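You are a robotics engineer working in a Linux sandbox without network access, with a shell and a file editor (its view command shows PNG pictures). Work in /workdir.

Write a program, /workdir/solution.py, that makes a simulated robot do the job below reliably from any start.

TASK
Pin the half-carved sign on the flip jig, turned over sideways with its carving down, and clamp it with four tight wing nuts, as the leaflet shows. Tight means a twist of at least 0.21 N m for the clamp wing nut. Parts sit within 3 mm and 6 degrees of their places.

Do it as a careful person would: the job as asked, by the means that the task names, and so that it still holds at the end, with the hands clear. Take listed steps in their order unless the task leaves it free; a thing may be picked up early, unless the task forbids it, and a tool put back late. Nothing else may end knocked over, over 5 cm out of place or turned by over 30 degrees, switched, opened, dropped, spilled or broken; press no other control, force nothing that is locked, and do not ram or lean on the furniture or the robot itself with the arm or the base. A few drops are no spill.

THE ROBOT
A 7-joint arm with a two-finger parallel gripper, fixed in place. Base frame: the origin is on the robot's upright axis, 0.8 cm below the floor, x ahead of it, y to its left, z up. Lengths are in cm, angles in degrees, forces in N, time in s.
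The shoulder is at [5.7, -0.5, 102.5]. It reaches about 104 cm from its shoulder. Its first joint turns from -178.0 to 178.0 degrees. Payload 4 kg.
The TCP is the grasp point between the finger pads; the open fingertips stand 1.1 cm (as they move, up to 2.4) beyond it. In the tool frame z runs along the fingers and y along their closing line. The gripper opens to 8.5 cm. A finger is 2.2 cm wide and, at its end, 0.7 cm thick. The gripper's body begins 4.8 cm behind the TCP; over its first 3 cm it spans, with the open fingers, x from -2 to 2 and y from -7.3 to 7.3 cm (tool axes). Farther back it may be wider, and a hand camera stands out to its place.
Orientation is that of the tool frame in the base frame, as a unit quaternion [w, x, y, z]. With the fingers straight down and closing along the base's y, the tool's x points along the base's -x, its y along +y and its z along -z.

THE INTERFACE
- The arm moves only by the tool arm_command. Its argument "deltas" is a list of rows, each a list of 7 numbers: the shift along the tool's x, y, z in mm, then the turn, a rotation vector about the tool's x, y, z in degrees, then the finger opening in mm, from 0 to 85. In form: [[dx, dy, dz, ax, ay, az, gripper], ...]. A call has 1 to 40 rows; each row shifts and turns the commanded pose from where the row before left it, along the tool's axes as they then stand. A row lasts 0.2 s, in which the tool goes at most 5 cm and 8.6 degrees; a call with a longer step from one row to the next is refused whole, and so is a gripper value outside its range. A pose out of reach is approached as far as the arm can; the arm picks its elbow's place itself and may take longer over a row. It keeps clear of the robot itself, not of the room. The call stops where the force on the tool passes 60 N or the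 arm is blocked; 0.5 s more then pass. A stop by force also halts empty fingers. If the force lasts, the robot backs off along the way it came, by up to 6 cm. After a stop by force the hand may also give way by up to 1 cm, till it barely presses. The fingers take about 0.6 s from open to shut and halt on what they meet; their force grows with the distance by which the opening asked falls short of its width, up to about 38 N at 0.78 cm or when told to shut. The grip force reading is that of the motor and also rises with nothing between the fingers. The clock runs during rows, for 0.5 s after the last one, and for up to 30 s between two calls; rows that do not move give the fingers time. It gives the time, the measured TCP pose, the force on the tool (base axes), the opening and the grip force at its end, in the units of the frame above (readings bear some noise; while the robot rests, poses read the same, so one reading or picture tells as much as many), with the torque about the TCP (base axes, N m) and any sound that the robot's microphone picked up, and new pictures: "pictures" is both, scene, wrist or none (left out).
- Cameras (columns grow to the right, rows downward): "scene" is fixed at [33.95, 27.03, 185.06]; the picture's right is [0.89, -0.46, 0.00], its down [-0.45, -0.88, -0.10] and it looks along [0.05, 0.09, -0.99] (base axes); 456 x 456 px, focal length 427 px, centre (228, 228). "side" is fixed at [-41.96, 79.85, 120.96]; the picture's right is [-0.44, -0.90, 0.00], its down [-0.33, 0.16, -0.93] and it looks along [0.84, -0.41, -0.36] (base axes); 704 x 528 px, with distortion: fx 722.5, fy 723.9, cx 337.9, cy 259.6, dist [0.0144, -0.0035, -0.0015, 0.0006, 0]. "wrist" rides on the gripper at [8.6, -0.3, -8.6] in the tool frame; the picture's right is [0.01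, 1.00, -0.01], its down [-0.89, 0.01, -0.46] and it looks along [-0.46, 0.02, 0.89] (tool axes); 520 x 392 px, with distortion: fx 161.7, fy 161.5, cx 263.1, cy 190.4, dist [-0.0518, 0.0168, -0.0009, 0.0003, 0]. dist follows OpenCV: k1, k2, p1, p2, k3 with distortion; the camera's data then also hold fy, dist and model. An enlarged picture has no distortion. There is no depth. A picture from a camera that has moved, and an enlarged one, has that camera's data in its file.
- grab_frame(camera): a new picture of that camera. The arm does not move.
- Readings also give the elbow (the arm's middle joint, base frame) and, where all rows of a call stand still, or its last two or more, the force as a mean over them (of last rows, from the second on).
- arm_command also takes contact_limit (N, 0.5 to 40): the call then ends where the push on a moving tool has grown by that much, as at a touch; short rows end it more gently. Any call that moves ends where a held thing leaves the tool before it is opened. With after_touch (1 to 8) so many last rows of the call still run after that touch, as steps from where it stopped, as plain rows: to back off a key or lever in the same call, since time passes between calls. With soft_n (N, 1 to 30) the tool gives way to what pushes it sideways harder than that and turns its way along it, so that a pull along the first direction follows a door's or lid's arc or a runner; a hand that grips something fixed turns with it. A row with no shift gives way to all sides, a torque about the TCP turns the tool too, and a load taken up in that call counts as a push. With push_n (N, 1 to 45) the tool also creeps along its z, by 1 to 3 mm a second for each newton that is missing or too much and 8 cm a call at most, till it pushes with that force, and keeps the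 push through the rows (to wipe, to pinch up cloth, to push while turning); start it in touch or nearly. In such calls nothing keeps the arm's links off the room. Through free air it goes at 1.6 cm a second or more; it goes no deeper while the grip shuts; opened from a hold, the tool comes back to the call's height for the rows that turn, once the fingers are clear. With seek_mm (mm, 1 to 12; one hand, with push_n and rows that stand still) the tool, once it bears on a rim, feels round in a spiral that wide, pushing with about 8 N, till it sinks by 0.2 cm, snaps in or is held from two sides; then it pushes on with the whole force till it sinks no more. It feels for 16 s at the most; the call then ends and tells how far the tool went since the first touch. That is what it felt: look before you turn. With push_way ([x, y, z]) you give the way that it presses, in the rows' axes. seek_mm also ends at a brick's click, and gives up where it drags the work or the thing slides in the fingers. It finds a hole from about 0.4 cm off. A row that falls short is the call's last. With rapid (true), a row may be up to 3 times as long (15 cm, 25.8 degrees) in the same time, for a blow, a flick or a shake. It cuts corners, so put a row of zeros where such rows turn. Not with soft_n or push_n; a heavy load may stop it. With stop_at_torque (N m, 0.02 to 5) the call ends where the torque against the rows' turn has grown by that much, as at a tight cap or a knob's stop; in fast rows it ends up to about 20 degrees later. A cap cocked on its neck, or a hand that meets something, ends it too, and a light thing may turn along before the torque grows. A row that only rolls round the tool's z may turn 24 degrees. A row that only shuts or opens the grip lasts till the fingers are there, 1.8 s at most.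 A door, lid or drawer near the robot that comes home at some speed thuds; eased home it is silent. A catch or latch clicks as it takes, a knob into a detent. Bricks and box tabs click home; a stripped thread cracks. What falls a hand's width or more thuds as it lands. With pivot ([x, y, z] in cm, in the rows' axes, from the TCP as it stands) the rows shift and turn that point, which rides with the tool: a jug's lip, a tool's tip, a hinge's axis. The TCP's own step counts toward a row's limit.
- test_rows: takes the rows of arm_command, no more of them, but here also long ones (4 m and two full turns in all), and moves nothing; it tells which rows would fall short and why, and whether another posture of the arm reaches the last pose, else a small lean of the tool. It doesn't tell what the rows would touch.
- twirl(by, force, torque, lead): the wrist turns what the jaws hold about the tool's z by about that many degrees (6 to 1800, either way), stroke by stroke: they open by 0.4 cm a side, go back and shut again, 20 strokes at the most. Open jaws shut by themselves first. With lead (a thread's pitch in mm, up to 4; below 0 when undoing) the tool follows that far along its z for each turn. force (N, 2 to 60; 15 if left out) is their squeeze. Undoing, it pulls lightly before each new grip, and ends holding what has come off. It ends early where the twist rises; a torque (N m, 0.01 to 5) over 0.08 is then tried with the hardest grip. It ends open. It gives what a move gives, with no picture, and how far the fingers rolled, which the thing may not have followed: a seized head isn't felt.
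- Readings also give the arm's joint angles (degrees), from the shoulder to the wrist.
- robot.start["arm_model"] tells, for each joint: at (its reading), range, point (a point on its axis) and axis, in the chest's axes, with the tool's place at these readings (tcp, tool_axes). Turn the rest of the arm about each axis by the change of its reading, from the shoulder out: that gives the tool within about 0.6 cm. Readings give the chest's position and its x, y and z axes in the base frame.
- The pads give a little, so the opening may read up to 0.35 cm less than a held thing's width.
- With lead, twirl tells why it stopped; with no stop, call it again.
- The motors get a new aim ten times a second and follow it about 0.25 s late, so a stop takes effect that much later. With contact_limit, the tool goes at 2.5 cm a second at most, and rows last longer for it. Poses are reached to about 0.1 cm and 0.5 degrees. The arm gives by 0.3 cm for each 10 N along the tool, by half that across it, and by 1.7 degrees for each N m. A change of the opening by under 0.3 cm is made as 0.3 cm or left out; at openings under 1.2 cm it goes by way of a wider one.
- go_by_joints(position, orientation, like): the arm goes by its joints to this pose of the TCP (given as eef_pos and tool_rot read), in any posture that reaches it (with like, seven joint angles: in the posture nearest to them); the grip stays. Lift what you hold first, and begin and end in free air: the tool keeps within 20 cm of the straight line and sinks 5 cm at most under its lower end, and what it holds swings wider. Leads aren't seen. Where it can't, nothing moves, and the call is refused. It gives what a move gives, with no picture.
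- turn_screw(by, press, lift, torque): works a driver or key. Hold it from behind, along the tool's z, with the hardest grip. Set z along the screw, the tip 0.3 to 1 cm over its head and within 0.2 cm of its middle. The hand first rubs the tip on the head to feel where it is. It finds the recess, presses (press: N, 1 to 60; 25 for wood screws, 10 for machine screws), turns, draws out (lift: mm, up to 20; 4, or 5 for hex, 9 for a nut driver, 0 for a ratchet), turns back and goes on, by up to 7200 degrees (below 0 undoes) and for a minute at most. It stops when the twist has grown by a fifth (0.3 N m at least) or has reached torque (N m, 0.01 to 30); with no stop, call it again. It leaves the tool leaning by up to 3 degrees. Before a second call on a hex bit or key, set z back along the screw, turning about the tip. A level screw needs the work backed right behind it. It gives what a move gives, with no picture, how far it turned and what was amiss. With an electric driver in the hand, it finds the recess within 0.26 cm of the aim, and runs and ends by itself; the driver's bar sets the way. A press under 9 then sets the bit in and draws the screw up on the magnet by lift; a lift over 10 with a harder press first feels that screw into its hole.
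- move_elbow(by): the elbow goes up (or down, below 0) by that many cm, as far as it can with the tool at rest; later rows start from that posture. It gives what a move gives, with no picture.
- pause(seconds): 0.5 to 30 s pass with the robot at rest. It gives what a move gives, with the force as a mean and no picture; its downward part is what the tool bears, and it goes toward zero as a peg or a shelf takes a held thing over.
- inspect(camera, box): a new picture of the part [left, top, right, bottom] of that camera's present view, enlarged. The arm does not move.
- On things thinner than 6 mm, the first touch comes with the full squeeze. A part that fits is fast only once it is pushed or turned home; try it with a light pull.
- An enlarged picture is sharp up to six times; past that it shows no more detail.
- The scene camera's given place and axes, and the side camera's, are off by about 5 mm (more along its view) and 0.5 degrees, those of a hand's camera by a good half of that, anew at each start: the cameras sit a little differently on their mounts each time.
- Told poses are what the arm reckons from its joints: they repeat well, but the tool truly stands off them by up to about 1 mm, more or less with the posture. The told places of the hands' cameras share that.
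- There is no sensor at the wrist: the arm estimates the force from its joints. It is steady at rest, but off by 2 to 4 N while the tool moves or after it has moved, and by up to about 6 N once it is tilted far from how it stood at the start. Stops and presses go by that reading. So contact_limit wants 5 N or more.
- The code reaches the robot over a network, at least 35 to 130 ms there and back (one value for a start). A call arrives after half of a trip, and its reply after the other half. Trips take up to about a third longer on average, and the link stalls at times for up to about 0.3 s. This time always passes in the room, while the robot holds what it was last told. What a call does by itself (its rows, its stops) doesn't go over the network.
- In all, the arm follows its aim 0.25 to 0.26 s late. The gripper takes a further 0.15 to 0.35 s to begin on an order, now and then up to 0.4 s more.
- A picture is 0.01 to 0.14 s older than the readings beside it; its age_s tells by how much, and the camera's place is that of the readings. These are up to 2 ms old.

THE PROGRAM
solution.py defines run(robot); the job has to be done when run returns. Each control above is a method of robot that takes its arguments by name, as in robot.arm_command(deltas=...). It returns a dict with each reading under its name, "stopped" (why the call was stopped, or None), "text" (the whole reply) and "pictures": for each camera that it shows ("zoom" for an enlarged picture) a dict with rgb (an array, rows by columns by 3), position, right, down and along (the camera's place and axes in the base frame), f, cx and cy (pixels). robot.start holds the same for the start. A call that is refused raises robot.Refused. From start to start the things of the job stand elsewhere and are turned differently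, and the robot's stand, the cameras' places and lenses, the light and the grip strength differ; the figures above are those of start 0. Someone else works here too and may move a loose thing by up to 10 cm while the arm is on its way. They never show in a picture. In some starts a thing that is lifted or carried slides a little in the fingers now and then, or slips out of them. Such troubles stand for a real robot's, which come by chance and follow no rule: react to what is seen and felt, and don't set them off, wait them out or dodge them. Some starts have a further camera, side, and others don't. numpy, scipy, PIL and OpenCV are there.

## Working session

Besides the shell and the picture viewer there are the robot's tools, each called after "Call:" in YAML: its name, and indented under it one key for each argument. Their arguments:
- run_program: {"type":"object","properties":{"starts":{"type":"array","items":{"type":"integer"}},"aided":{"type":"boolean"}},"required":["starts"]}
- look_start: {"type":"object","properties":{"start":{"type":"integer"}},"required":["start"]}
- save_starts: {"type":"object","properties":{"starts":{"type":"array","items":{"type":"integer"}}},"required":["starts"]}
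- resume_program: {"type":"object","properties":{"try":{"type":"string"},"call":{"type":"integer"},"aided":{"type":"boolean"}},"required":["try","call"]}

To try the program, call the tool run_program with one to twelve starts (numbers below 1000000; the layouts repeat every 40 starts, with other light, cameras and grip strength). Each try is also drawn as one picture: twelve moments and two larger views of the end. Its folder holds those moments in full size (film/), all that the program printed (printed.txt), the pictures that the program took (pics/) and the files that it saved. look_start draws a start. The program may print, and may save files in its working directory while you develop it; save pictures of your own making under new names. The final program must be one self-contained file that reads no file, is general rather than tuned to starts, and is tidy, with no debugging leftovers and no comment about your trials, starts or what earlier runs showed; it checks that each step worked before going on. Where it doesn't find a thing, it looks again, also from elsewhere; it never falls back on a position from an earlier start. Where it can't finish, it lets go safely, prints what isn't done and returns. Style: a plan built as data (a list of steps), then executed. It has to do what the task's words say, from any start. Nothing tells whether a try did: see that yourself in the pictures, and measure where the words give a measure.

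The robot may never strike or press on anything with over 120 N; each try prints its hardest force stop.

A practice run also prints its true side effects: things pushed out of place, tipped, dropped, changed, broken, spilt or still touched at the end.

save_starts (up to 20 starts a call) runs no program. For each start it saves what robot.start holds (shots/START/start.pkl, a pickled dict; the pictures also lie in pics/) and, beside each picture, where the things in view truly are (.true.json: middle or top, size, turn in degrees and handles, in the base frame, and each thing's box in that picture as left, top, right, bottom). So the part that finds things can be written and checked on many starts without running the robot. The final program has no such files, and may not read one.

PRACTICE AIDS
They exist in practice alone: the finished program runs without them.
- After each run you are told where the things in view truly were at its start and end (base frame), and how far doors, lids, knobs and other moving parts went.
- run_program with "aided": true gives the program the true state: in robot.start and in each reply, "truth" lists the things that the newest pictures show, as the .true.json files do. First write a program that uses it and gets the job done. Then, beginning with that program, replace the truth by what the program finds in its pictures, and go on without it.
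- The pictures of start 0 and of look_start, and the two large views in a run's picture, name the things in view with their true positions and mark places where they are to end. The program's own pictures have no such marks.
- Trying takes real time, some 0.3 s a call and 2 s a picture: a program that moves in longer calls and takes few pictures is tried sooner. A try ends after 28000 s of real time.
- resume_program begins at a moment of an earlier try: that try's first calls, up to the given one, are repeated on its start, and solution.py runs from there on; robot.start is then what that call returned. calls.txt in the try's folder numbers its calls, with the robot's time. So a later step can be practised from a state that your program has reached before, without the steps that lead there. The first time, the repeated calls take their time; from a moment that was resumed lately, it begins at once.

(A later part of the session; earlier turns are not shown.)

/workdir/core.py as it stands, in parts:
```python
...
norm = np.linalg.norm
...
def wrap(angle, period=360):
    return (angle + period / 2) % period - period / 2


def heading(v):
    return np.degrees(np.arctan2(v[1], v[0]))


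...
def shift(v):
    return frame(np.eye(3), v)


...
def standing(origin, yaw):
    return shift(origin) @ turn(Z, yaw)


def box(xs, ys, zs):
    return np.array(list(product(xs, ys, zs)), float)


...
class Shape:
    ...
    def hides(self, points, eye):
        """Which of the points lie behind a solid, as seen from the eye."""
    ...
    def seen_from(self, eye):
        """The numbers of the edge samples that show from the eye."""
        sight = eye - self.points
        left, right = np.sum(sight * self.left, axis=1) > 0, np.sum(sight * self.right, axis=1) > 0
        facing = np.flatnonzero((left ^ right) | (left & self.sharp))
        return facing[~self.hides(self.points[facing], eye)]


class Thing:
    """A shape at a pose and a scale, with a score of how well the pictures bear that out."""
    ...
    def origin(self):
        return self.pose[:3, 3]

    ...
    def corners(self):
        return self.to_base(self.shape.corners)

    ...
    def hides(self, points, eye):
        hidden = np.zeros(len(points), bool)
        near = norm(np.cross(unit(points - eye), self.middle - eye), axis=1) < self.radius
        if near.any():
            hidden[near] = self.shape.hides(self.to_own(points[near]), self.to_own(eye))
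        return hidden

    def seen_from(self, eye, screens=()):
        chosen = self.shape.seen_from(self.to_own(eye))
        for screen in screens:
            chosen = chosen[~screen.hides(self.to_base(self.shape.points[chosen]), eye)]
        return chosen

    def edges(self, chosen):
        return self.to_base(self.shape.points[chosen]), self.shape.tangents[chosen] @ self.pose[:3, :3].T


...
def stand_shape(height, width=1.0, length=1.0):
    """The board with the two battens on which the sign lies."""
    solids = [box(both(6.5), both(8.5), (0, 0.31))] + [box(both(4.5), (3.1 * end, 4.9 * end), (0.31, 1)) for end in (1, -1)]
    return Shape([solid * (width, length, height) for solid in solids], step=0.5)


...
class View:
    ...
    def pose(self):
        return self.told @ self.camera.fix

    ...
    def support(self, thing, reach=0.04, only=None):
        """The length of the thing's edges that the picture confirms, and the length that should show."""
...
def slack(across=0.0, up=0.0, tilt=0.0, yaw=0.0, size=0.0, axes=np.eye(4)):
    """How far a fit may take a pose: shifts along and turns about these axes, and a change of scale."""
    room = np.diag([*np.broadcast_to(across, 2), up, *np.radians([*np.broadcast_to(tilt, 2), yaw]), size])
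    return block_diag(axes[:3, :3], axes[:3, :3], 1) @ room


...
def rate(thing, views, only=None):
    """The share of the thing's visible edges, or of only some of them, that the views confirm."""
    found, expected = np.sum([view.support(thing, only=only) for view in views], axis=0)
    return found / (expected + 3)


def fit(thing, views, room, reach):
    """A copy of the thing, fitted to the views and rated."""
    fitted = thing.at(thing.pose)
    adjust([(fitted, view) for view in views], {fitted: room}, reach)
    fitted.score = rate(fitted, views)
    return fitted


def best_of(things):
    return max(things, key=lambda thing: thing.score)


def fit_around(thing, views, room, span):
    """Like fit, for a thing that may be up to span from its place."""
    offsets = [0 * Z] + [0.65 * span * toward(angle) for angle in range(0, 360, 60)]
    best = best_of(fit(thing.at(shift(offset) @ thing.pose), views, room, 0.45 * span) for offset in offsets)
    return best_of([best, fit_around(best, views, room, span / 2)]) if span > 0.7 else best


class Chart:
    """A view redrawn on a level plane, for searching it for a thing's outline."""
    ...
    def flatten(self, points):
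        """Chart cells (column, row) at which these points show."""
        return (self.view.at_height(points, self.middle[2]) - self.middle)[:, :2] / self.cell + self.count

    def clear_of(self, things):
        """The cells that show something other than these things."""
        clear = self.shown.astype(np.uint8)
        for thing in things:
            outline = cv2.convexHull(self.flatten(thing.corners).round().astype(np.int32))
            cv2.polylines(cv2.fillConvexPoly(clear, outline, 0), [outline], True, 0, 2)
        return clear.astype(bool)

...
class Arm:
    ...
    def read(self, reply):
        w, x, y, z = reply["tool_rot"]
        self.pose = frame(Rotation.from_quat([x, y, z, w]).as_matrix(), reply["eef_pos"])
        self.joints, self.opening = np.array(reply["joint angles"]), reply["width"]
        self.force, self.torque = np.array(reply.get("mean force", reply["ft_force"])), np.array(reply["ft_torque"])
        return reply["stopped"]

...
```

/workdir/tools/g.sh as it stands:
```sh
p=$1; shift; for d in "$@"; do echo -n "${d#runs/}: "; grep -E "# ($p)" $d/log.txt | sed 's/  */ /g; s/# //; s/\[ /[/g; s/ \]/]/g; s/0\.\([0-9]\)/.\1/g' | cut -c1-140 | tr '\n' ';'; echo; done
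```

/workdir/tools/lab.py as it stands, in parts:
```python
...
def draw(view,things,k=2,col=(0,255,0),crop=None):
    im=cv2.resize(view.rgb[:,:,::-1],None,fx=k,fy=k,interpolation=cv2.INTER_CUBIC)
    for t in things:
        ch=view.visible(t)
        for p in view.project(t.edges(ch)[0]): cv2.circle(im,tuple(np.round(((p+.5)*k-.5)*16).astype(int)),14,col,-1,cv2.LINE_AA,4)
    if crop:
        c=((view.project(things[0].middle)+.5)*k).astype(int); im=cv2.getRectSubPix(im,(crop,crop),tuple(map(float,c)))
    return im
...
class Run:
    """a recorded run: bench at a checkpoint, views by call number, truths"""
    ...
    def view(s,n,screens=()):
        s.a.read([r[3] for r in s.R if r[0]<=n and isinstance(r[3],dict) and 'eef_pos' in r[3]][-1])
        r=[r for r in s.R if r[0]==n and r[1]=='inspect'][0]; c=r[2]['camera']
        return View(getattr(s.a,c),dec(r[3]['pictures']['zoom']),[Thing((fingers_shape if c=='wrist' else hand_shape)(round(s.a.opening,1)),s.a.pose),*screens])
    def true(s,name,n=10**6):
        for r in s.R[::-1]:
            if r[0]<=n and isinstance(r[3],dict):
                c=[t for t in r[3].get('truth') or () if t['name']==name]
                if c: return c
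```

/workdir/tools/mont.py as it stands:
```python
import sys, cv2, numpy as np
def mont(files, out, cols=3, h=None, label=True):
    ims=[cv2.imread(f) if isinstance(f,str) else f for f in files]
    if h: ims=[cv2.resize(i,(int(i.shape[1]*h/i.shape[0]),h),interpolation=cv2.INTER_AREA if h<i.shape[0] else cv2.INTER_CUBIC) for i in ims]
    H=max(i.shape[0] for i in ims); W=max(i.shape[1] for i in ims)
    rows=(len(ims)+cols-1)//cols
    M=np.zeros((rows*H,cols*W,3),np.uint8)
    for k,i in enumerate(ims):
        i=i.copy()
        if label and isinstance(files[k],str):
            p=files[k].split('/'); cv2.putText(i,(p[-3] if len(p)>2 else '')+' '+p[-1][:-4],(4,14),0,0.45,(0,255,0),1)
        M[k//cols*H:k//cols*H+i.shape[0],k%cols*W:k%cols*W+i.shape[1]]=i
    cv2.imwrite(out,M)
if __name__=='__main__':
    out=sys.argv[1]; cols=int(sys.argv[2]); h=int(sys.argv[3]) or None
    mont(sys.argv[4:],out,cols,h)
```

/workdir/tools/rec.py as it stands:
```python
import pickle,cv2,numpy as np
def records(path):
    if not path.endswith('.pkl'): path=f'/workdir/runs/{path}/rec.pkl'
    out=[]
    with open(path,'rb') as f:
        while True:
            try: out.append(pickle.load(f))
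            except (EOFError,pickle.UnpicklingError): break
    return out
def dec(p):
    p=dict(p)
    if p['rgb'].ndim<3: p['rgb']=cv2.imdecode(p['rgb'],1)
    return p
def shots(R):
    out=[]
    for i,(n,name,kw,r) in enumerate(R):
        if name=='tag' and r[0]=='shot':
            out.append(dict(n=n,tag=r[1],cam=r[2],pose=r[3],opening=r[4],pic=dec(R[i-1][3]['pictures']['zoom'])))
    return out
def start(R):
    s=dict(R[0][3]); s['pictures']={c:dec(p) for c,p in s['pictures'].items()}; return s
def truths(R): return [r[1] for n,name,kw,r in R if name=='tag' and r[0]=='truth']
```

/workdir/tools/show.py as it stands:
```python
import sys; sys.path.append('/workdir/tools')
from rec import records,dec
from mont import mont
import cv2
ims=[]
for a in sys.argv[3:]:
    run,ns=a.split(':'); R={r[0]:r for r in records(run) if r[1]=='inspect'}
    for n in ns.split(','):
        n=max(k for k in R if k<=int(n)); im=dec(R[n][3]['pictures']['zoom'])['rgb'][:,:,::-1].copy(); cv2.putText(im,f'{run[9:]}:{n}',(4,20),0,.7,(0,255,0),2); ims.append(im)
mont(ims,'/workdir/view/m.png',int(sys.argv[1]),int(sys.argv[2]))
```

Call:
run_program:
  starts: [11,14,10,17,3,4,7,16,19,9,0,13]
  aided: true

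```text
start 11: the program ran to its end; ended at 67 s after 47 calls; force stops 0; side effects: none; picture: runs/029_start11/film.png
truly, at the start (base frame, cm): flip jig middle [32.5, 38.5, 78.5], turned 133.0 degrees; half-carved sign middle [17.8, 54.7, 80.3], turned -69.0 degrees; dowel pin middle [40.7, 17.7, 76.7], turned 165.0 degrees; dowel pin middle [47.6, 11.3, 76.7], turned -37.0 degrees; toe clamp middle [43.9, 28.1, 76.9], turned 97.0 degrees; toe clamp middle [54.2, 16.7, 76.9], turned 86.0 degrees; toe clamp middle [65.2, 35.0, 75.1], turned 103.0 degrees; toe clamp middle [64.8, 21.5, 76.9], turned 42.0 degrees; clamp wing nut middle [52.1, 35.3, 76.5], turned 19.0 degrees; clamp wing nut middle [50.6, 24.5, 76.5], turned 152.0 degrees; clamp wing nut middle [46.3, 18.7, 76.5], turned -65.0 degrees; clamp wing nut middle [59.1, 10.3, 74.8], turned 66.0 degrees; batten board middle [16.3, 56.1, 76.9], turned -44.0 degrees; clamp board middle [51.7, 22.5, 75.0], turned -43.0 degrees
truly, at the end (base frame, cm): flip jig middle [32.5, 38.5, 78.5], turned 133.0 degrees; half-carved sign middle [17.8, 54.7, 80.3], turned -69.0 degrees; dowel pin middle [40.7, 17.7, 76.7], turned 165.0 degrees; dowel pin middle [47.6, 11.3, 76.7], turned -37.0 degrees; toe clamp middle [43.9, 28.1, 76.9], turned 97.0 degrees; toe clamp middle [54.2, 16.7, 76.9], turned 86.0 degrees; toe clamp middle [65.2, 35.0, 75.1], turned 103.0 degrees; toe clamp middle [64.8, 21.5, 76.9], turned 42.0 degrees; clamp wing nut middle [52.1, 35.3, 76.5], turned 19.0 degrees; clamp wing nut middle [50.6, 24.5, 76.5], turned 152.0 degrees; clamp wing nut middle [46.3, 18.7, 76.5], turned -65.0 degrees; clamp wing nut middle [59.1, 10.3, 74.8], turned 66.0 degrees; batten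 board middle [16.3, 56.1, 76.9], turned -44.0 degrees
The sign is pinned and clamped.

start 14: the program ran to its end; ended at 68 s after 47 calls; force stops 0; side effects: none; picture: runs/029_start14/film.png
truly, at the start (base frame, cm): flip jig middle [51.2, 39.6, 79.1], turned -136.0 degrees; half-carved sign middle [28.3, 53.8, 80.7], turned 123.0 degrees; dowel pin middle [50.5, 11.9, 77.3], turned -63.0 degrees; dowel pin middle [56.1, 4.2, 77.3], turned -126.0 degrees; toe clamp middle [63.1, 21.7, 77.5], turned -118.0 degrees; toe clamp middle [78.5, 7.9, 75.7], turned -7.0 degrees; toe clamp middle [78.0, 23.6, 75.7], turned 11.0 degrees; toe clamp middle [63.9, 13.9, 77.5], turned -118.0 degrees; clamp wing nut middle [46.5, 13.4, 77.2], turned -109.0 degrees; clamp wing nut middle [53.6, 10.9, 77.2], turned -67.0 degrees; clamp wing nut middle [61.5, -3.6, 75.4], turned 130.0 degrees; clamp wing nut middle [66.2, 0.5, 75.4], turned -166.0 degrees
truly, at the end (base frame, cm): flip jig middle [51.2, 39.6, 79.1], turned -136.0 degrees; half-carved sign middle [28.3, 53.8, 80.7], turned 123.0 degrees; dowel pin middle [50.5, 11.9, 77.3], turned -63.0 degrees; dowel pin middle [56.1, 4.2, 77.3], turned -126.0 degrees; toe clamp middle [63.1, 21.7, 77.5], turned -118.0 degrees; toe clamp middle [78.5, 7.9, 75.7], turned -7.0 degrees; toe clamp middle [78.0, 23.6, 75.7], turned 11.0 degrees; toe clamp middle [63.9, 13.9, 77.5], turned -118.0 degrees; clamp wing nut middle [46.5, 13.4, 77.2], turned -109.0 degrees; clamp wing nut middle [53.6, 10.9, 77.2], turned -67.0 degrees; clamp wing nut middle [61.5, -3.6, 75.4], turned 130.0 degrees; clamp wing nut middle [66.2, 0.5, 75.4], turned -166.0 degrees; batten board middle [27.9, 56.5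, 77.4], turned -79.0 degrees
The sign is pinned and clamped.

start 10: the program ran to its end; ended at 78 s after 55 calls; force stops 0; side effects: none; picture: runs/029_start10/film.png
truly, at the start (base frame, cm): flip jig middle [38.1, 41.7, 77.9], turned -39.0 degrees; half-carved sign middle [8.3, 55.2, 79.7], turned -176.0 degrees; dowel pin middle [48.0, 22.4, 76.2], turned 127.0 degrees; dowel pin middle [55.4, 16.9, 76.2], turned -10.0 degrees; toe clamp middle [56.8, 24.0, 76.3], turned 151.0 degrees; toe clamp middle [69.6, 26.5, 76.3], turned 50.0 degrees; toe clamp middle [64.9, 36.7, 76.3], turned 138.0 degrees; toe clamp middle [68.8, 17.0, 74.6], turned 54.0 degrees; clamp wing nut middle [44.3, 17.8, 74.3], turned 142.0 degrees; clamp wing nut middle [49.8, 19.9, 76.0], turned 3.0 degrees; clamp wing nut middle [74.7, 27.5, 74.3], turned -140.0 degrees; clamp wing nut middle [60.3, 11.7, 74.3], turned 92.0 degrees; batten board middle [10.5, 54.8, 76.3], turned -56.0 degrees
truly, at the end (base frame, cm): flip jig middle [38.1, 41.7, 77.9], turned -39.0 degrees; half-carved sign middle [8.3, 55.2, 79.7], turned -176.0 degrees; dowel pin middle [48.0, 22.4, 76.2], turned 127.0 degrees; dowel pin middle [55.4, 16.9, 76.2], turned -10.0 degrees; toe clamp middle [56.8, 24.0, 76.3], turned 151.0 degrees; toe clamp middle [69.6, 26.5, 76.3], turned 50.0 degrees; toe clamp middle [64.9, 36.7, 76.3], turned 138.0 degrees; toe clamp middle [68.8, 17.0, 74.6], turned 54.0 degrees; clamp wing nut middle [44.3, 17.8, 74.3], turned 142.0 degrees; clamp wing nut middle [49.8, 19.9, 76.0], turned 3.0 degrees; clamp wing nut middle [74.7, 27.5, 74.3], turned -140.0 degrees; clamp wing nut middle [60.3, 11.7, 74.3], turned 92.0 degrees; batten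 board middle [10.5, 54.8, 76.3], turned -56.0 degrees
The sign is pinned and clamped.

start 17: the program ran to its end; ended at 77 s after 50 calls; force stops 0; side effects: none; picture: runs/029_start17/film.png
truly, at the start (base frame, cm): flip jig middle [39.0, 32.7, 77.5], turned -56.0 degrees; half-carved sign middle [21.0, 52.9, 79.4], turned 108.0 degrees; dowel pin middle [45.8, 12.1, 75.9], turned 75.0 degrees; dowel pin middle [51.6, 5.7, 75.9], turned -145.0 degrees; toe clamp middle [54.7, 22.8, 76.0], turned -136.0 degrees; toe clamp middle [72.9, 11.9, 74.4], turned -90.0 degrees; toe clamp middle [76.0, 20.7, 74.4], turned -126.0 degrees; toe clamp middle [66.2, 7.9, 74.6], turned 34.0 degrees; clamp wing nut middle [47.8, 10.2, 75.7], turned 67.0 degrees; clamp wing nut middle [54.8, 14.0, 75.7], turned 89.0 degrees; clamp wing nut middle [61.4, 14.9, 75.7], turned -105.0 degrees; clamp wing nut middle [59.8, 2.6, 74.1], turned 41.0 degrees; batten board middle [22.2, 55.2, 76.1], turned -51.0 degrees
truly, at the end (base frame, cm): flip jig middle [39.0, 32.7, 77.5], turned -56.0 degrees; half-carved sign middle [21.0, 52.9, 79.4], turned 108.0 degrees; dowel pin middle [45.8, 12.1, 75.9], turned 75.0 degrees; dowel pin middle [51.6, 5.7, 75.9], turned -145.0 degrees; toe clamp middle [54.7, 22.8, 76.0], turned -136.0 degrees; toe clamp middle [72.9, 11.9, 74.4], turned -90.0 degrees; toe clamp middle [76.0, 20.7, 74.4], turned -126.0 degrees; toe clamp middle [66.2, 7.9, 74.6], turned 34.0 degrees; clamp wing nut middle [47.8, 10.2, 75.7], turned 67.0 degrees; clamp wing nut middle [54.8, 14.0, 75.7], turned 89.0 degrees; clamp wing nut middle [61.4, 14.9, 75.7], turned -105.0 degrees; clamp wing nut middle [59.8, 2.6, 74.1], turned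 41.0 degrees; batten board middle [22.2, 55.2, 76.1], turned -51.0 degrees
The sign is pinned and clamped.

start 3: the program ran to its end; ended at 70 s after 46 calls; force stops 0; side effects: none; picture: runs/029_start3/film.png
truly, at the start (base frame, cm): flip jig middle [52.3, 42.4, 78.0], turned -44.0 degrees; half-carved sign middle [43.8, 66.0, 79.7], turned 29.0 degrees; dowel pin middle [56.5, 18.3, 76.3], turned -14.0 degrees; dowel pin middle [61.5, 10.6, 76.3], turned 103.0 degrees; toe clamp middle [62.5, 27.3, 76.5], turned -93.0 degrees; toe clamp middle [86.2, 15.6, 74.8], turned 28.0 degrees; toe clamp middle [73.1, 28.9, 76.5], turned -106.0 degrees; toe clamp middle [76.6, 16.6, 76.5], turned 117.0 degrees; clamp wing nut middle [66.7, 19.4, 76.2], turned 154.0 degrees; clamp wing nut middle [55.7, 14.4, 76.2], turned -62.0 degrees; clamp wing nut middle [72.5, 6.2, 74.4], turned -169.0 degrees; clamp wing nut middle [66.6, 14.4, 76.2], turned -163.0 degrees; clamp board middle [68.0, 20.3, 74.6], turned -57.0 degrees
truly, at the end (base frame, cm): flip jig middle [52.3, 42.4, 78.0], turned -44.0 degrees; half-carved sign middle [43.8, 66.0, 79.7], turned 29.0 degrees; dowel pin middle [56.5, 18.3, 76.3], turned -14.0 degrees; dowel pin middle [61.5, 10.6, 76.3], turned 103.0 degrees; toe clamp middle [62.5, 27.3, 76.5], turned -93.0 degrees; toe clamp middle [86.2, 15.6, 74.8], turned 28.0 degrees; toe clamp middle [73.1, 28.9, 76.5], turned -106.0 degrees; toe clamp middle [76.6, 16.6, 76.5], turned 117.0 degrees; clamp wing nut middle [66.7, 19.4, 76.2], turned 154.0 degrees; clamp wing nut middle [55.7, 14.4, 76.2], turned -62.0 degrees; clamp wing nut middle [72.5, 6.2, 74.4], turned -169.0 degrees; clamp wing nut middle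 [66.6, 14.4, 76.2], turned -163.0 degrees; batten board middle [45.0, 64.9, 76.4], turned -68.0 degrees
The sign is pinned and clamped.

start 4: the program ran to its end; ended at 68 s after 46 calls; force stops 0; side effects: none; picture: runs/029_start4/film.png
truly, at the start (base frame, cm): flip jig middle [41.4, 38.4, 79.4], turned -54.0 degrees; half-carved sign middle [26.0, 65.4, 81.0], turned -152.0 degrees; dowel pin middle [46.5, 15.9, 77.6], turned -35.0 degrees; dowel pin middle [52.0, 7.9, 77.6], turned 18.0 degrees; toe clamp middle [51.6, 30.6, 76.5], turned -67.0 degrees; toe clamp middle [63.4, 14.0, 77.8], turned -72.0 degrees; toe clamp middle [77.0, 22.9, 76.2], turned 69.0 degrees; toe clamp middle [72.3, 17.6, 77.8], turned -17.0 degrees; clamp wing nut middle [43.0, 24.3, 75.6], turned -154.0 degrees; clamp wing nut middle [63.9, 25.4, 77.5], turned -85.0 degrees; clamp wing nut middle [67.7, 22.8, 77.5], turned 10.0 degrees; clamp wing nut middle [53.5, 3.5, 77.5], turned 62.0 degrees; clamp board middle [58.6, 18.3, 75.8], turned -56.0 degrees
truly, at the end (base frame, cm): flip jig middle [41.4, 38.4, 79.4], turned -54.0 degrees; half-carved sign middle [26.0, 65.4, 81.0], turned -152.0 degrees; dowel pin middle [46.5, 15.9, 77.6], turned -35.0 degrees; dowel pin middle [52.0, 7.9, 77.6], turned 18.0 degrees; toe clamp middle [51.6, 30.6, 76.5], turned -67.0 degrees; toe clamp middle [63.4, 14.0, 77.8], turned -72.0 degrees; toe clamp middle [77.0, 22.9, 76.2], turned 69.0 degrees; toe clamp middle [72.3, 17.6, 77.8], turned -17.0 degrees; clamp wing nut middle [43.0, 24.3, 75.6], turned -154.0 degrees; clamp wing nut middle [63.9, 25.4, 77.5], turned -85.0 degrees; clamp wing nut middle [67.7, 22.8, 77.5], turned 10.0 degrees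; clamp wing nut middle [53.5, 3.5, 77.5], turned 62.0 degrees; batten board middle [28.1, 64.4, 77.6], turned -63.0 degrees
The sign is pinned and clamped.

start 7: the program ran to its end; ended at 71 s after 46 calls; force stops 0; side effects: none; picture: runs/029_start7/film.png
truly, at the start (base frame, cm): flip jig middle [50.3, 28.3, 77.4], turned -46.0 degrees; half-carved sign middle [46.6, 56.6, 79.7], turned -55.0 degrees; dowel pin middle [57.0, 1.3, 75.8], turned 165.0 degrees; dowel pin middle [61.2, -6.0, 75.8], turned 125.0 degrees; toe clamp middle [69.3, 10.1, 75.9], turned -33.0 degrees; toe clamp middle [71.1, 1.2, 75.9], turned -109.0 degrees; toe clamp middle [84.3, 5.2, 74.3], turned 20.0 degrees; toe clamp middle [76.6, 5.0, 75.9], turned 78.0 degrees; clamp wing nut middle [58.5, -10.3, 74.0], turned -112.0 degrees; clamp wing nut middle [53.4, 4.2, 75.6], turned -127.0 degrees; clamp wing nut middle [68.7, -8.7, 74.7], turned 71.0 degrees; clamp wing nut middle [80.5, -7.8, 74.0], turned 65.0 degrees; clamp board middle [67.7, 2.6, 74.2], turned -60.0 degrees
truly, at the end (base frame, cm): flip jig middle [50.3, 28.3, 77.4], turned -46.0 degrees; half-carved sign middle [46.6, 56.6, 79.7], turned -55.0 degrees; dowel pin middle [57.0, 1.3, 75.8], turned 165.0 degrees; dowel pin middle [61.2, -6.0, 75.8], turned 125.0 degrees; toe clamp middle [69.3, 10.1, 75.9], turned -33.0 degrees; toe clamp middle [71.1, 1.2, 75.9], turned -109.0 degrees; toe clamp middle [84.3, 5.2, 74.3], turned 20.0 degrees; toe clamp middle [76.6, 5.0, 75.9], turned 78.0 degrees; clamp wing nut middle [58.5, -10.3, 74.0], turned -112.0 degrees; clamp wing nut middle [53.4, 4.2, 75.6], turned -127.0 degrees; clamp wing nut middle [68.7, -8.7, 74.7],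 turned 71.0 degrees; clamp wing nut middle [80.5, -7.8, 74.0], turned 65.0 degrees; batten board middle [46.7, 55.2, 76.3], turned -82.0 degrees
The sign is pinned and clamped.

start 16: the program ran to its end; ended at 71 s after 49 calls; force stops 0; side effects: none; picture: runs/029_start16/film.png
truly, at the start (base frame, cm): flip jig middle [39.3, 31.3, 77.6], turned 109.0 degrees; half-carved sign middle [19.9, 50.6, 80.0], turned -43.0 degrees; dowel pin middle [48.5, 9.3, 75.9], turned -58.0 degrees; dowel pin middle [53.5, 2.0, 75.9], turned 59.0 degrees; toe clamp middle [58.4, 18.5, 76.1], turned -165.0 degrees; toe clamp middle [64.8, 0.3, 74.4], turned 117.0 degrees; toe clamp middle [77.2, 8.6, 74.7], turned -143.0 degrees; toe clamp middle [57.0, 5.1, 76.1], turned 49.0 degrees; clamp wing nut middle [51.8, 11.7, 75.8], turned 8.0 degrees; clamp wing nut middle [48.4, 5.4, 75.8], turned 38.0 degrees; clamp wing nut middle [53.6, -6.6, 74.1], turned -8.0 degrees; clamp wing nut middle [72.1, 1.1, 74.1], turned 99.0 degrees; clamp board middle [59.5, 11.5, 74.3], turned -55.0 degrees
truly, at the end (base frame, cm): flip jig middle [39.3, 31.3, 77.6], turned 109.0 degrees; half-carved sign middle [19.9, 50.6, 80.0], turned -43.0 degrees; dowel pin middle [48.5, 9.3, 75.9], turned -58.0 degrees; dowel pin middle [53.5, 2.0, 75.9], turned 59.0 degrees; toe clamp middle [58.4, 18.5, 76.1], turned -165.0 degrees; toe clamp middle [64.8, 0.3, 74.4], turned 117.0 degrees; toe clamp middle [77.2, 8.6, 74.7], turned -143.0 degrees; toe clamp middle [57.0, 5.1, 76.1], turned 49.0 degrees; clamp wing nut middle [51.8, 11.7, 75.8], turned 8.0 degrees; clamp wing nut middle [48.4, 5.4, 75.8], turned 38.0 degrees; clamp wing nut middle [53.6, -6.6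, 74.1], turned -8.0 degrees; clamp wing nut middle [72.1, 1.1, 74.1], turned 99.0 degrees; batten board middle [21.6, 50.3, 76.4], turned -49.0 degrees
The sign is pinned and clamped.

start 19: the program ran to its end; ended at 75 s after 47 calls; force stops 0; side effects: none; picture: runs/029_start19/film.png
truly, at the start (base frame, cm): flip jig middle [28.9, 46.0, 77.9], turned 137.0 degrees; half-carved sign middle [4.8, 55.2, 80.4], turned 71.0 degrees; dowel pin middle [40.2, 25.8, 76.2], turned 17.0 degrees; dowel pin middle [48.0, 20.7, 76.2], turned 85.0 degrees; toe clamp middle [52.4, 39.5, 76.4], turned -18.0 degrees; toe clamp middle [56.6, 17.2, 74.6], turned -42.0 degrees; toe clamp middle [54.8, 49.8, 74.6], turned -128.0 degrees; toe clamp middle [52.0, 27.9, 76.4], turned 92.0 degrees; clamp wing nut middle [39.9, 22.6, 76.0], turned 84.0 degrees; clamp wing nut middle [35.4, 25.3, 76.0], turned -151.0 degrees; clamp wing nut middle [63.1, 27.5, 74.3], turned -122.0 degrees; clamp wing nut middle [60.3, 33.5, 76.0], turned -127.0 degrees; clamp board middle [50.0, 32.3, 74.5], turned -33.0 degrees
truly, at the end (base frame, cm): flip jig middle [28.9, 46.0, 77.9], turned 137.0 degrees; half-carved sign middle [4.8, 55.2, 80.4], turned 71.0 degrees; dowel pin middle [40.2, 25.8, 76.2], turned 17.0 degrees; dowel pin middle [48.0, 20.7, 76.2], turned 85.0 degrees; toe clamp middle [52.4, 39.5, 76.4], turned -18.0 degrees; toe clamp middle [56.6, 17.2, 74.6], turned -42.0 degrees; toe clamp middle [54.8, 49.8, 74.6], turned -128.0 degrees; toe clamp middle [52.0, 27.9, 76.4], turned 92.0 degrees; clamp wing nut middle [39.9, 22.6, 76.0], turned 84.0 degrees; clamp wing nut middle [35.4, 25.3, 76.0], turned -151.0 degrees; clamp wing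 nut middle [63.1, 27.5, 74.3], turned -122.0 degrees; clamp wing nut middle [60.3, 33.5, 76.0], turned -127.0 degrees; batten board middle [5.6, 56.5, 76.7], turned -45.0 degrees
The sign is pinned and clamped.

start 9: the program ran to its end; ended at 80 s after 47 calls; force stops 0; side effects: none; picture: runs/029_start9/film.png
truly, at the start (base frame, cm): flip jig middle [26.3, 54.1, 77.8], turned -35.0 degrees; half-carved sign middle [6.5, 68.0, 79.7], turned -105.0 degrees; dowel pin middle [38.2, 34.5, 76.1], turned 179.0 degrees; dowel pin middle [45.7, 29.1, 76.1], turned 43.0 degrees; toe clamp middle [43.3, 47.5, 76.2], turned -37.0 degrees; toe clamp middle [60.1, 36.3, 75.6], turned -176.0 degrees; toe clamp middle [50.3, 52.3, 76.2], turned -9.0 degrees; toe clamp middle [62.7, 44.3, 76.2], turned -18.0 degrees; clamp wing nut middle [38.9, 30.3, 75.9], turned -13.0 degrees; clamp wing nut middle [48.1, 40.9, 75.9], turned 15.0 degrees; clamp wing nut middle [52.4, 29.7, 75.9], turned 158.0 degrees; clamp wing nut middle [52.9, 40.3, 75.9], turned -6.0 degrees; batten board middle [5.3, 67.8, 76.3], turned -16.0 degrees
truly, at the end (base frame, cm): flip jig middle [26.3, 54.1, 77.8], turned -35.0 degrees; half-carved sign middle [6.5, 68.0, 79.7], turned -105.0 degrees; dowel pin middle [38.2, 34.5, 76.1], turned 179.0 degrees; dowel pin middle [45.7, 29.1, 76.1], turned 43.0 degrees; toe clamp middle [43.3, 47.5, 76.2], turned -37.0 degrees; toe clamp middle [60.1, 36.3, 75.6], turned -176.0 degrees; toe clamp middle [50.3, 52.3, 76.2], turned -9.0 degrees; toe clamp middle [62.7, 44.3, 76.2], turned -18.0 degrees; clamp wing nut middle [38.9, 30.3, 75.9], turned -13.0 degrees; clamp wing nut middle [48.1, 40.9, 75.9], turned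 15.0 degrees; clamp wing nut middle [52.4, 29.7, 75.9], turned 158.0 degrees; clamp wing nut middle [52.9, 40.3, 75.9], turned -6.0 degrees; batten board middle [5.3, 67.8, 76.3], turned -16.0 degrees
The sign is pinned and clamped.

start 0: the program ran to its end; ended at 72 s after 46 calls; force stops 0; side effects: none; picture: runs/029_start0/film.png
truly, at the start (base frame, cm): flip jig middle [41.7, 48.5, 79.1], turned -49.0 degrees; half-carved sign middle [27.2, 75.4, 81.0], turned -62.0 degrees; dowel pin middle [48.6, 24.8, 77.4], turned 136.0 degrees; dowel pin middle [53.9, 17.1, 77.4], turned 160.0 degrees; toe clamp middle [47.7, 21.1, 77.6], turned -114.0 degrees; toe clamp middle [70.7, 23.8, 77.6], turned 114.0 degrees; toe clamp middle [77.5, 35.2, 75.8], turned -74.0 degrees; toe clamp middle [67.3, 27.9, 77.6], turned 82.0 degrees; clamp wing nut middle [53.4, 31.6, 77.2], turned 57.0 degrees; clamp wing nut middle [59.8, 28.9, 77.2], turned 58.0 degrees; clamp wing nut middle [61.0, 8.9, 75.5], turned -123.0 degrees; clamp wing nut middle [57.1, 22.5, 77.2], turned -155.0 degrees; clamp board middle [60.1, 27.2, 75.7], turned -55.0 degrees
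truly, at the end (base frame, cm): flip jig middle [41.7, 48.5, 79.1], turned -49.0 degrees; half-carved sign middle [27.2, 75.4, 81.0], turned -62.0 degrees; dowel pin middle [48.6, 24.8, 77.4], turned 136.0 degrees; dowel pin middle [53.9, 17.1, 77.4], turned 160.0 degrees; toe clamp middle [47.7, 21.1, 77.6], turned -114.0 degrees; toe clamp middle [70.7, 23.8, 77.6], turned 114.0 degrees; toe clamp middle [77.5, 35.2, 75.8], turned -74.0 degrees; toe clamp middle [67.3, 27.9, 77.6], turned 82.0 degrees; clamp wing nut middle [53.4, 31.6, 77.2], turned 57.0 degrees; clamp wing nut middle [59.8, 28.9, 77.2], turned 58.0 degrees; clamp wing nut middle [61.0, 8.9, 75.5], turned -123.0 degrees; clamp wing nut middle [57.1, 22.5, 77.2], turned -155.0 degrees; batten board middle [27.5, 73.8, 77.6], turned -44.0 degrees
The sign is pinned and clamped.

start 13: the program ran to its end; ended at 70 s after 47 calls; force stops 0; side effects: none; picture: runs/029_start13/film.png
truly, at the start (base frame, cm): flip jig middle [35.6, 36.2, 77.4], turned -44.0 degrees; half-carved sign middle [25.1, 58.6, 79.4], turned 12.0 degrees; dowel pin middle [43.7, 19.2, 75.7], turned -58.0 degrees; dowel pin middle [49.7, 12.4, 75.7], turned -10.0 degrees; toe clamp middle [53.0, 30.6, 75.9], turned -134.0 degrees; toe clamp middle [60.6, 23.4, 75.9], turned 34.0 degrees; toe clamp middle [75.0, 26.5, 74.1], turned 50.0 degrees; toe clamp middle [69.7, 15.1, 74.1], turned 82.0 degrees; clamp wing nut middle [43.4, 22.4, 75.5], turned -13.0 degrees; clamp wing nut middle [50.4, 27.2, 75.5], turned 102.0 degrees; clamp wing nut middle [55.5, 11.0, 75.5], turned -98.0 degrees; clamp wing nut middle [66.1, 26.5, 75.5], turned 72.0 degrees; clamp board middle [54.6, 22.8,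 74.0], turned -48.0 degrees; leaflet middle [64.7, 56.5, 86.4], turned -63.0 degrees
truly, at the end (base frame, cm): flip jig middle [35.6, 36.2, 77.4], turned -44.0 degrees; half-carved sign middle [25.1, 58.6, 79.4], turned 12.0 degrees; dowel pin middle [43.7, 19.2, 75.7], turned -58.0 degrees; dowel pin middle [49.7, 12.4, 75.7], turned -10.0 degrees; toe clamp middle [53.0, 30.6, 75.9], turned -134.0 degrees; toe clamp middle [60.6, 23.4, 75.9], turned 34.0 degrees; toe clamp middle [75.0, 26.5, 74.1], turned 50.0 degrees; toe clamp middle [69.7, 15.1, 74.1], turned 82.0 degrees; clamp wing nut middle [43.4, 22.4, 75.5], turned -13.0 degrees; clamp wing nut middle [50.4, 27.2, 75.5], turned 102.0 degrees; clamp wing nut middle [55.5, 11.0, 75.5], turned -98.0 degrees; clamp wing nut middle [66.1, 26.5, 75.5], turned 72.0 degrees; batten board middle [25.5, 61.5, 76.0], turned -27.0 degrees
The sign is pinned and clamped.
```

```bash
cd /workdir && bash tools/g.sh "V|TROUBLE" runs/029_start{11,14,0,9}; python3 tools/show.py 4 300 029_start11:37,41,43,46 029_start14:38,42,44,46
```

```text
029_start11: [32] V scene;[37] V 70;[39] V 0;[43] V -70;
029_start14: [30] V scene;[35] V 70;[39] V 0;[43] V -70;
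029_start0: [31] V scene;[36] V 70;[38] V 0;[42] V -70;
029_start9: [32] V scene;[37] V 70;[39] V 0;[43] V -70;
```

```bash
cd /workdir && python3 tools/show.py 4 300 029_start11:32,37,39,43 029_start14:30,35,39,43 029_start0:31,36,38,42
```

```text
(no output)
```

View /workdir/view/m.png

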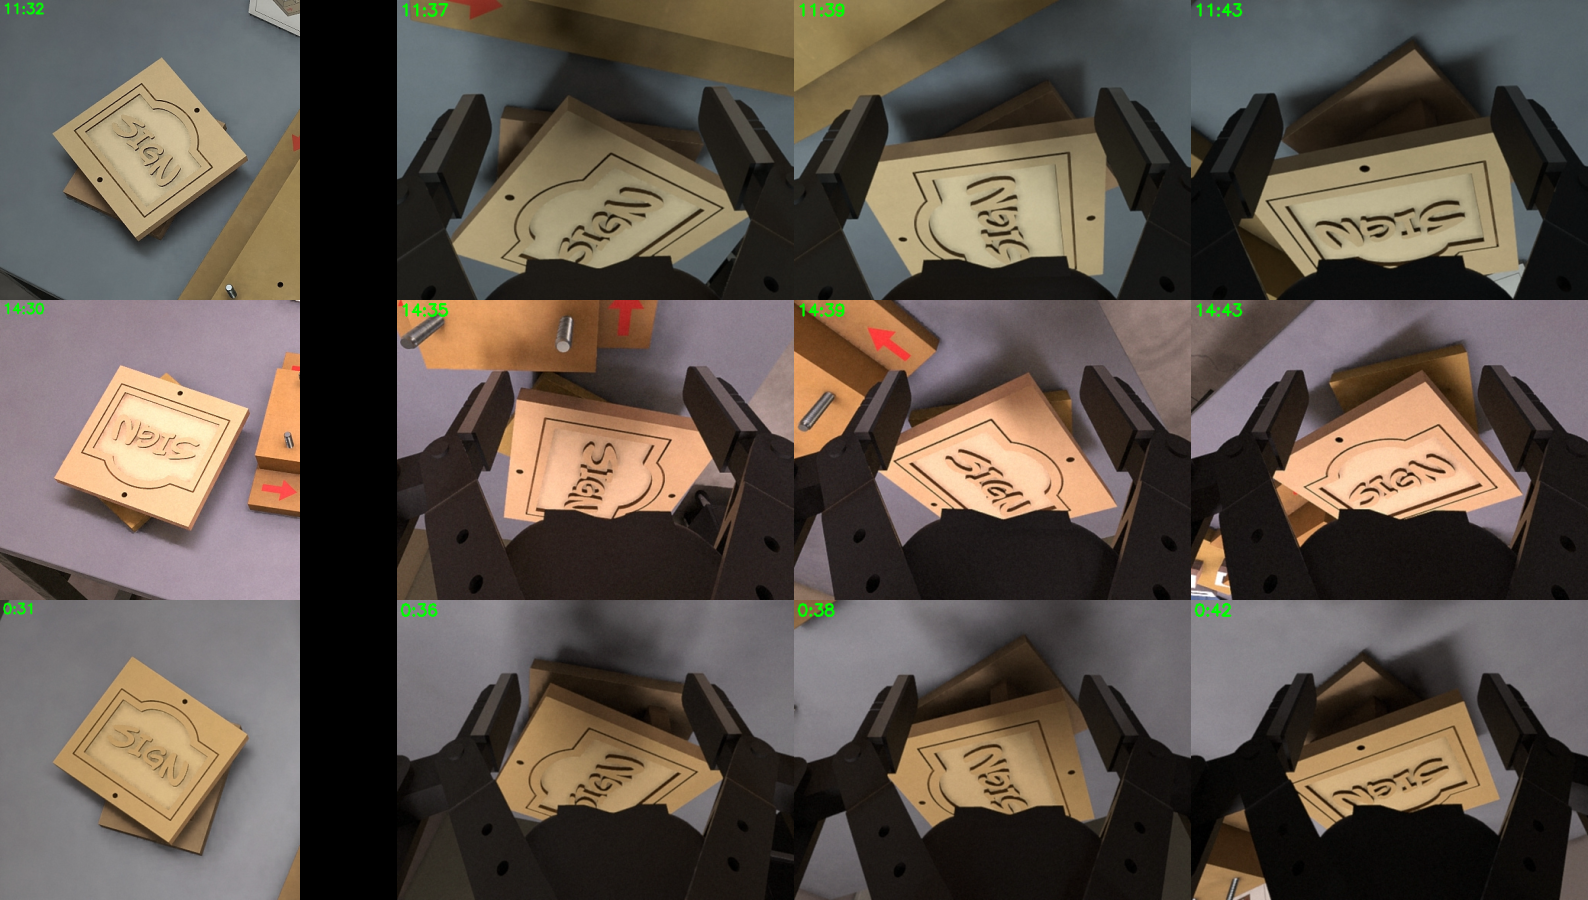

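```bash
cd /workdir && cat > /tmp/s2.py <<'E'
exec(open('/workdir/tools/lab.py').read())
import re
def match(self, thing, offsets, clear):
    points, tangents = thing.edges(thing.seen_from(self.view.eye))
    layers = np.round(heading((self.flatten(points + 0.01 * tangents) - self.flatten(points)).T) * self.DIRECTIONS / 180).astype(int)%self.DIRECTIONS
    u, v = self.flatten((points + offsets[:, None]).reshape(-1, 3)).round().astype(int).clip(0, 2 * self.count).T
    return ((self.L[np.tile(layers,len(offsets)), v, u] - 0.1) * clear[v, u]).reshape(len(offsets), -1).sum(axis=1)
def find_stand(b,sign,views):
    foot=np.array([*sign.origin[:2],b.level]); height=sign.corners[:,2].min()-b.level
    charts=[Chart(v,foot+Z,20,0.3) for v in views]
    for c in charts: c.L=np.array(c.layers)
    clears=[cv2.erode(c.clear_of([s for s in c.view.screens[1:]]).astype(np.uint8),np.ones((3,3)))*~c.view.screens[0].hides(c.points.reshape(-1,3),c.view.eye).reshape(c.shown.shape) for c in charts]
    offsets=box(np.arange(-4,4.1,.33),np.arange(-4,4.1,.33),[0])
    shapes=[stand_shape(height,*s) for s in product((1,0.95,1.05),repeat=2)]
    res=[]
    for yaw in range(0,180,3):
        t=Thing(shapes[0],standing(foot,yaw)); tot=sum(match(c,t,offsets,k) for c,k in zip(charts,clears))
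        res.append((tot.max(),shift(offsets[tot.argmax()])@t.pose))
    res.sort(key=lambda r:-r[0])
    room=slack(1,0,0,5)
    fits=[fit(Thing(s,p),views,room,0.5) for s in shapes for _,p in res[:4]]
    for f in fits: f.sup=sum(v.support(f,0.1)[0] for v in views)
    return Thing(shapes[0],res[0][1]),best_of(fits),max(fits,key=lambda f:f.sup),res
def err(s,t): return f"{norm((s.origin-t['centre'])[:2]):.1f} {wrap(heading(s.pose[:3,0])-t['yaw'],180):4.0f} sz {(np.ptp(s.shape.corners,axis=0)-t['size'])[:2].round(1)} {s.score:.2f}"
for d in sorted(glob.glob('runs/029*')):
    ns=[int(n) for n in re.findall(r'\[(\d+)\] # V',open(d+'/log.txt').read())]
    r=Run(d[5:]); b=r.b; V=[r.view(n) for n in ns]; t=r.true('batten board')[0]
    for sel in ([0,1,2,3],[0,1,3]):
        W=[copy(V[i]) for i in sel]; t0=time.time()
        sign=fit_around(b.sign,W,slack(.5,.3,.1,3),1)
        for v in W: v.screens=v.screens+[sign,b.jig]
        a,c,e,res=find_stand(b,sign,W)
        print(d[14:],len(W),err(a,t),'|',err(c,t),'|',err(e,t),'%.0f %.0f'%(res[0][0],max(s for s,p in res if abs(wrap(heading(p[:3,0])-heading(res[0][1][:3,0]),180))>20)),'t%.0f'%(time.time()-t0))
E
python3 /tmp/s2.py
```

```text
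0 4 0.1   -1 sz [0.1 0.4] 0.00 | 0.2    0 sz [ 0.1 -0.5] 0.40 | 0.2    0 sz [ 0.1 -0.5] 0.40 144 123 t5
0 3 0.1   -1 sz [0.1 0.4] 0.00 | 0.2    0 sz [ 0.1 -0.5] 0.37 | 0.2    0 sz [ 0.1 -0.5] 0.37 107 92 t4
10 4 0.2    2 sz [ 0.1 -0.7] 0.00 | 0.2    0 sz [-0.6  0.2] 0.33 | 0.2    1 sz [0.1 0.2] 0.32 121 99 t4
10 3 0.0    2 sz [ 0.1 -0.7] 0.00 | 0.2    0 sz [0.1 0.2] 0.33 | 0.2    0 sz [0.1 0.2] 0.33 90 82 t3
11 4 3.2  -22 sz [-0.3  0.5] 0.00 | 3.2  -23 sz [-0.3 -0.4] 0.14 | 3.1  -22 sz [ 0.3 -0.4] 0.14 123 108 t4
11 3 3.3  -22 sz [-0.3  0.5] 0.00 | 3.2  -18 sz [-1.  -0.4] 0.15 | 3.2  -16 sz [-1.   0.5] 0.15 103 83 t3
13 4 0.9   -3 sz [-0.9 -1. ] 0.00 | 0.8   -1 sz [-0.2 -1. ] 0.25 | 0.8   -1 sz [-0.2 -1. ] 0.25 86 74 t4
13 3 0.9   -3 sz [-0.9 -1. ] 0.00 | 0.9   -1 sz [-0.2 -1.9] 0.26 | 0.5   -2 sz [-0.2 -0.1] 0.24 76 66 t3
14 4 4.1  -68 sz [0.2 0.2] 0.00 | 4.0  -68 sz [0.2 0.2] 0.17 | 4.0  -68 sz [0.2 0.2] 0.17 155 114 t4
14 3 4.0  -68 sz [0.2 0.2] 0.00 | 4.0  -68 sz [0.2 0.2] 0.16 | 4.0  -68 sz [0.2 1.1] 0.16 107 79 t3
16 4 3.4  -86 sz [ 0.9 -0.8] 0.00 | 3.4  -89 sz [ 0.2 -1.7] 0.26 | 3.4  -89 sz [ 0.2 -1.7] 0.26 163 140 t5
16 3 3.4  -86 sz [ 0.9 -0.8] 0.00 | 3.5  -88 sz [ 0.2 -1.7] 0.23 | 3.5  -88 sz [ 0.2 -1.7] 0.23 118 97 t4
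17 4 3.8   72 sz [-0.5  0.4] 0.00 | 3.4  -21 sz [-1.2  0.4] 0.18 | 3.4  -21 sz [-1.2  0.4] 0.18 137 123 t4
17 3 4.0   72 sz [-0.5  0.4] 0.00 | 3.4  -20 sz [-1.2 -0.5] 0.18 | 3.4  -20 sz [-1.2 -0.5] 0.18 98 84 t3
19 4 4.3  -66 sz [-0.6  1. ] 0.00 | 4.0  -64 sz [-0.6  1. ] 0.18 | 4.0  -64 sz [-0.6  1. ] 0.18 126 119 t4
19 3 3.2   27 sz [-0.6  1. ] 0.00 | 3.6   26 sz [-1.2  1. ] 0.22 | 3.6   26 sz [-1.2  1. ] 0.22 104 104 t3
3 4 3.2  -82 sz [ 0.1 -0.8] 0.00 | 0.9    1 sz [-0.6 -1.7] 0.33 | 0.9    1 sz [-0.6 -1.7] 0.33 158 143 t4
3 3 3.5  -85 sz [ 0.1 -0.8] 0.00 | 3.6  -88 sz [ 0.1 -0.8] 0.23 | 3.6  -88 sz [ 0.1 -0.8] 0.23 119 94 t3
4 4 5.1  -87 sz [-0.2  1.1] 0.00 | 4.8  -90 sz [-0.2  1.1] 0.23 | 4.6  -90 sz [0.5 1.1] 0.23 141 107 t4
4 3 5.2  -87 sz [-0.2  1.1] 0.00 | 5.1  -90 sz [-0.2  0.2] 0.22 | 5.1  -90 sz [-0.2  0.2] 0.22 120 107 t3
7 4 0.4    4 sz [ 0.8 -0.3] 0.00 | 0.5   -0 sz [0.8 0.6] 0.35 | 0.5   -0 sz [0.8 0.6] 0.35 150 114 t4
7 3 0.6    1 sz [ 0.8 -0.3] 0.00 | 0.5   -0 sz [0.8 0.6] 0.36 | 0.5   -0 sz [0.8 0.6] 0.36 108 88 t3
9 4 1.8  -86 sz [-0.4 -0.2] 0.00 | 0.1    0 sz [-0.4 -0.2] 0.33 | 0.1    0 sz [-0.4 -0.2] 0.33 151 144 t5
9 3 0.2    1 sz [-0.4 -0.2] 0.00 | 0.1    0 sz [-0.4 -0.2] 0.35 | 0.1    0 sz [-0.4 -0.2] 0.35 122 115 t3
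```

```bash
cd /workdir && cat > /tmp/s3.py <<'E'
s=open('/tmp/s2.py').read(); exec(s[:s.index('for d in sorted')])
ims=[]
for st in (11,14,4):
    d=f'runs/029_start{st}'
    ns=[int(n) for n in re.findall(r'\[(\d+)\] # V',open(d+'/log.txt').read())]
    r=Run(d[5:]); b=r.b; W=[r.view(n) for n in ns]; t=r.true('batten board')[0]
    sign=fit_around(b.sign,W,slack(.5,.3,.1,3),1)
    for v in W: v.screens=v.screens+[sign,b.jig]
    T=Thing(stand_shape(t['size'][2],t['size'][0]/13,t['size'][1]/17),standing([*t['centre'][:2],b.level],t['yaw']))
    T=fit(T,W,slack(1,0,0,5),.2)
    print(st,sign.score,err(T,t),[round(rate(T,[v]),2) for v in W])
    for v in W[1:]:
        v.rgb=np.uint8(255*(v.rgb/255)**.5)
        im=draw(v,[T],1); ims.append(im[:im.shape[0]*2//3])
h=min(i.shape[0] for i in ims); w=min(i.shape[1] for i in ims)
print(h,w)
cv2.imwrite('view/m.png',np.vstack([np.hstack([i[:h,:w] for i in ims[k:k+3]]) for k in (0,3,6)]))
E
python3 /tmp/s3.py
```

```text
11 0.6719900852104987 0.0   -1 sz [0. 0.] 0.29 [np.float64(0.29), np.float64(0.25), np.float64(0.23), np.float64(0.36)]
14 0.6547712091959955 0.1    0 sz [0. 0.] 0.18 [np.float64(0.13), np.float64(0.14), np.float64(0.16), np.float64(0.28)]
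4 0.633799815814738 0.1    0 sz [0. 0.] 0.30 [np.float64(0.11), np.float64(0.46), np.float64(0.39), np.float64(0.23)]
261 520
```

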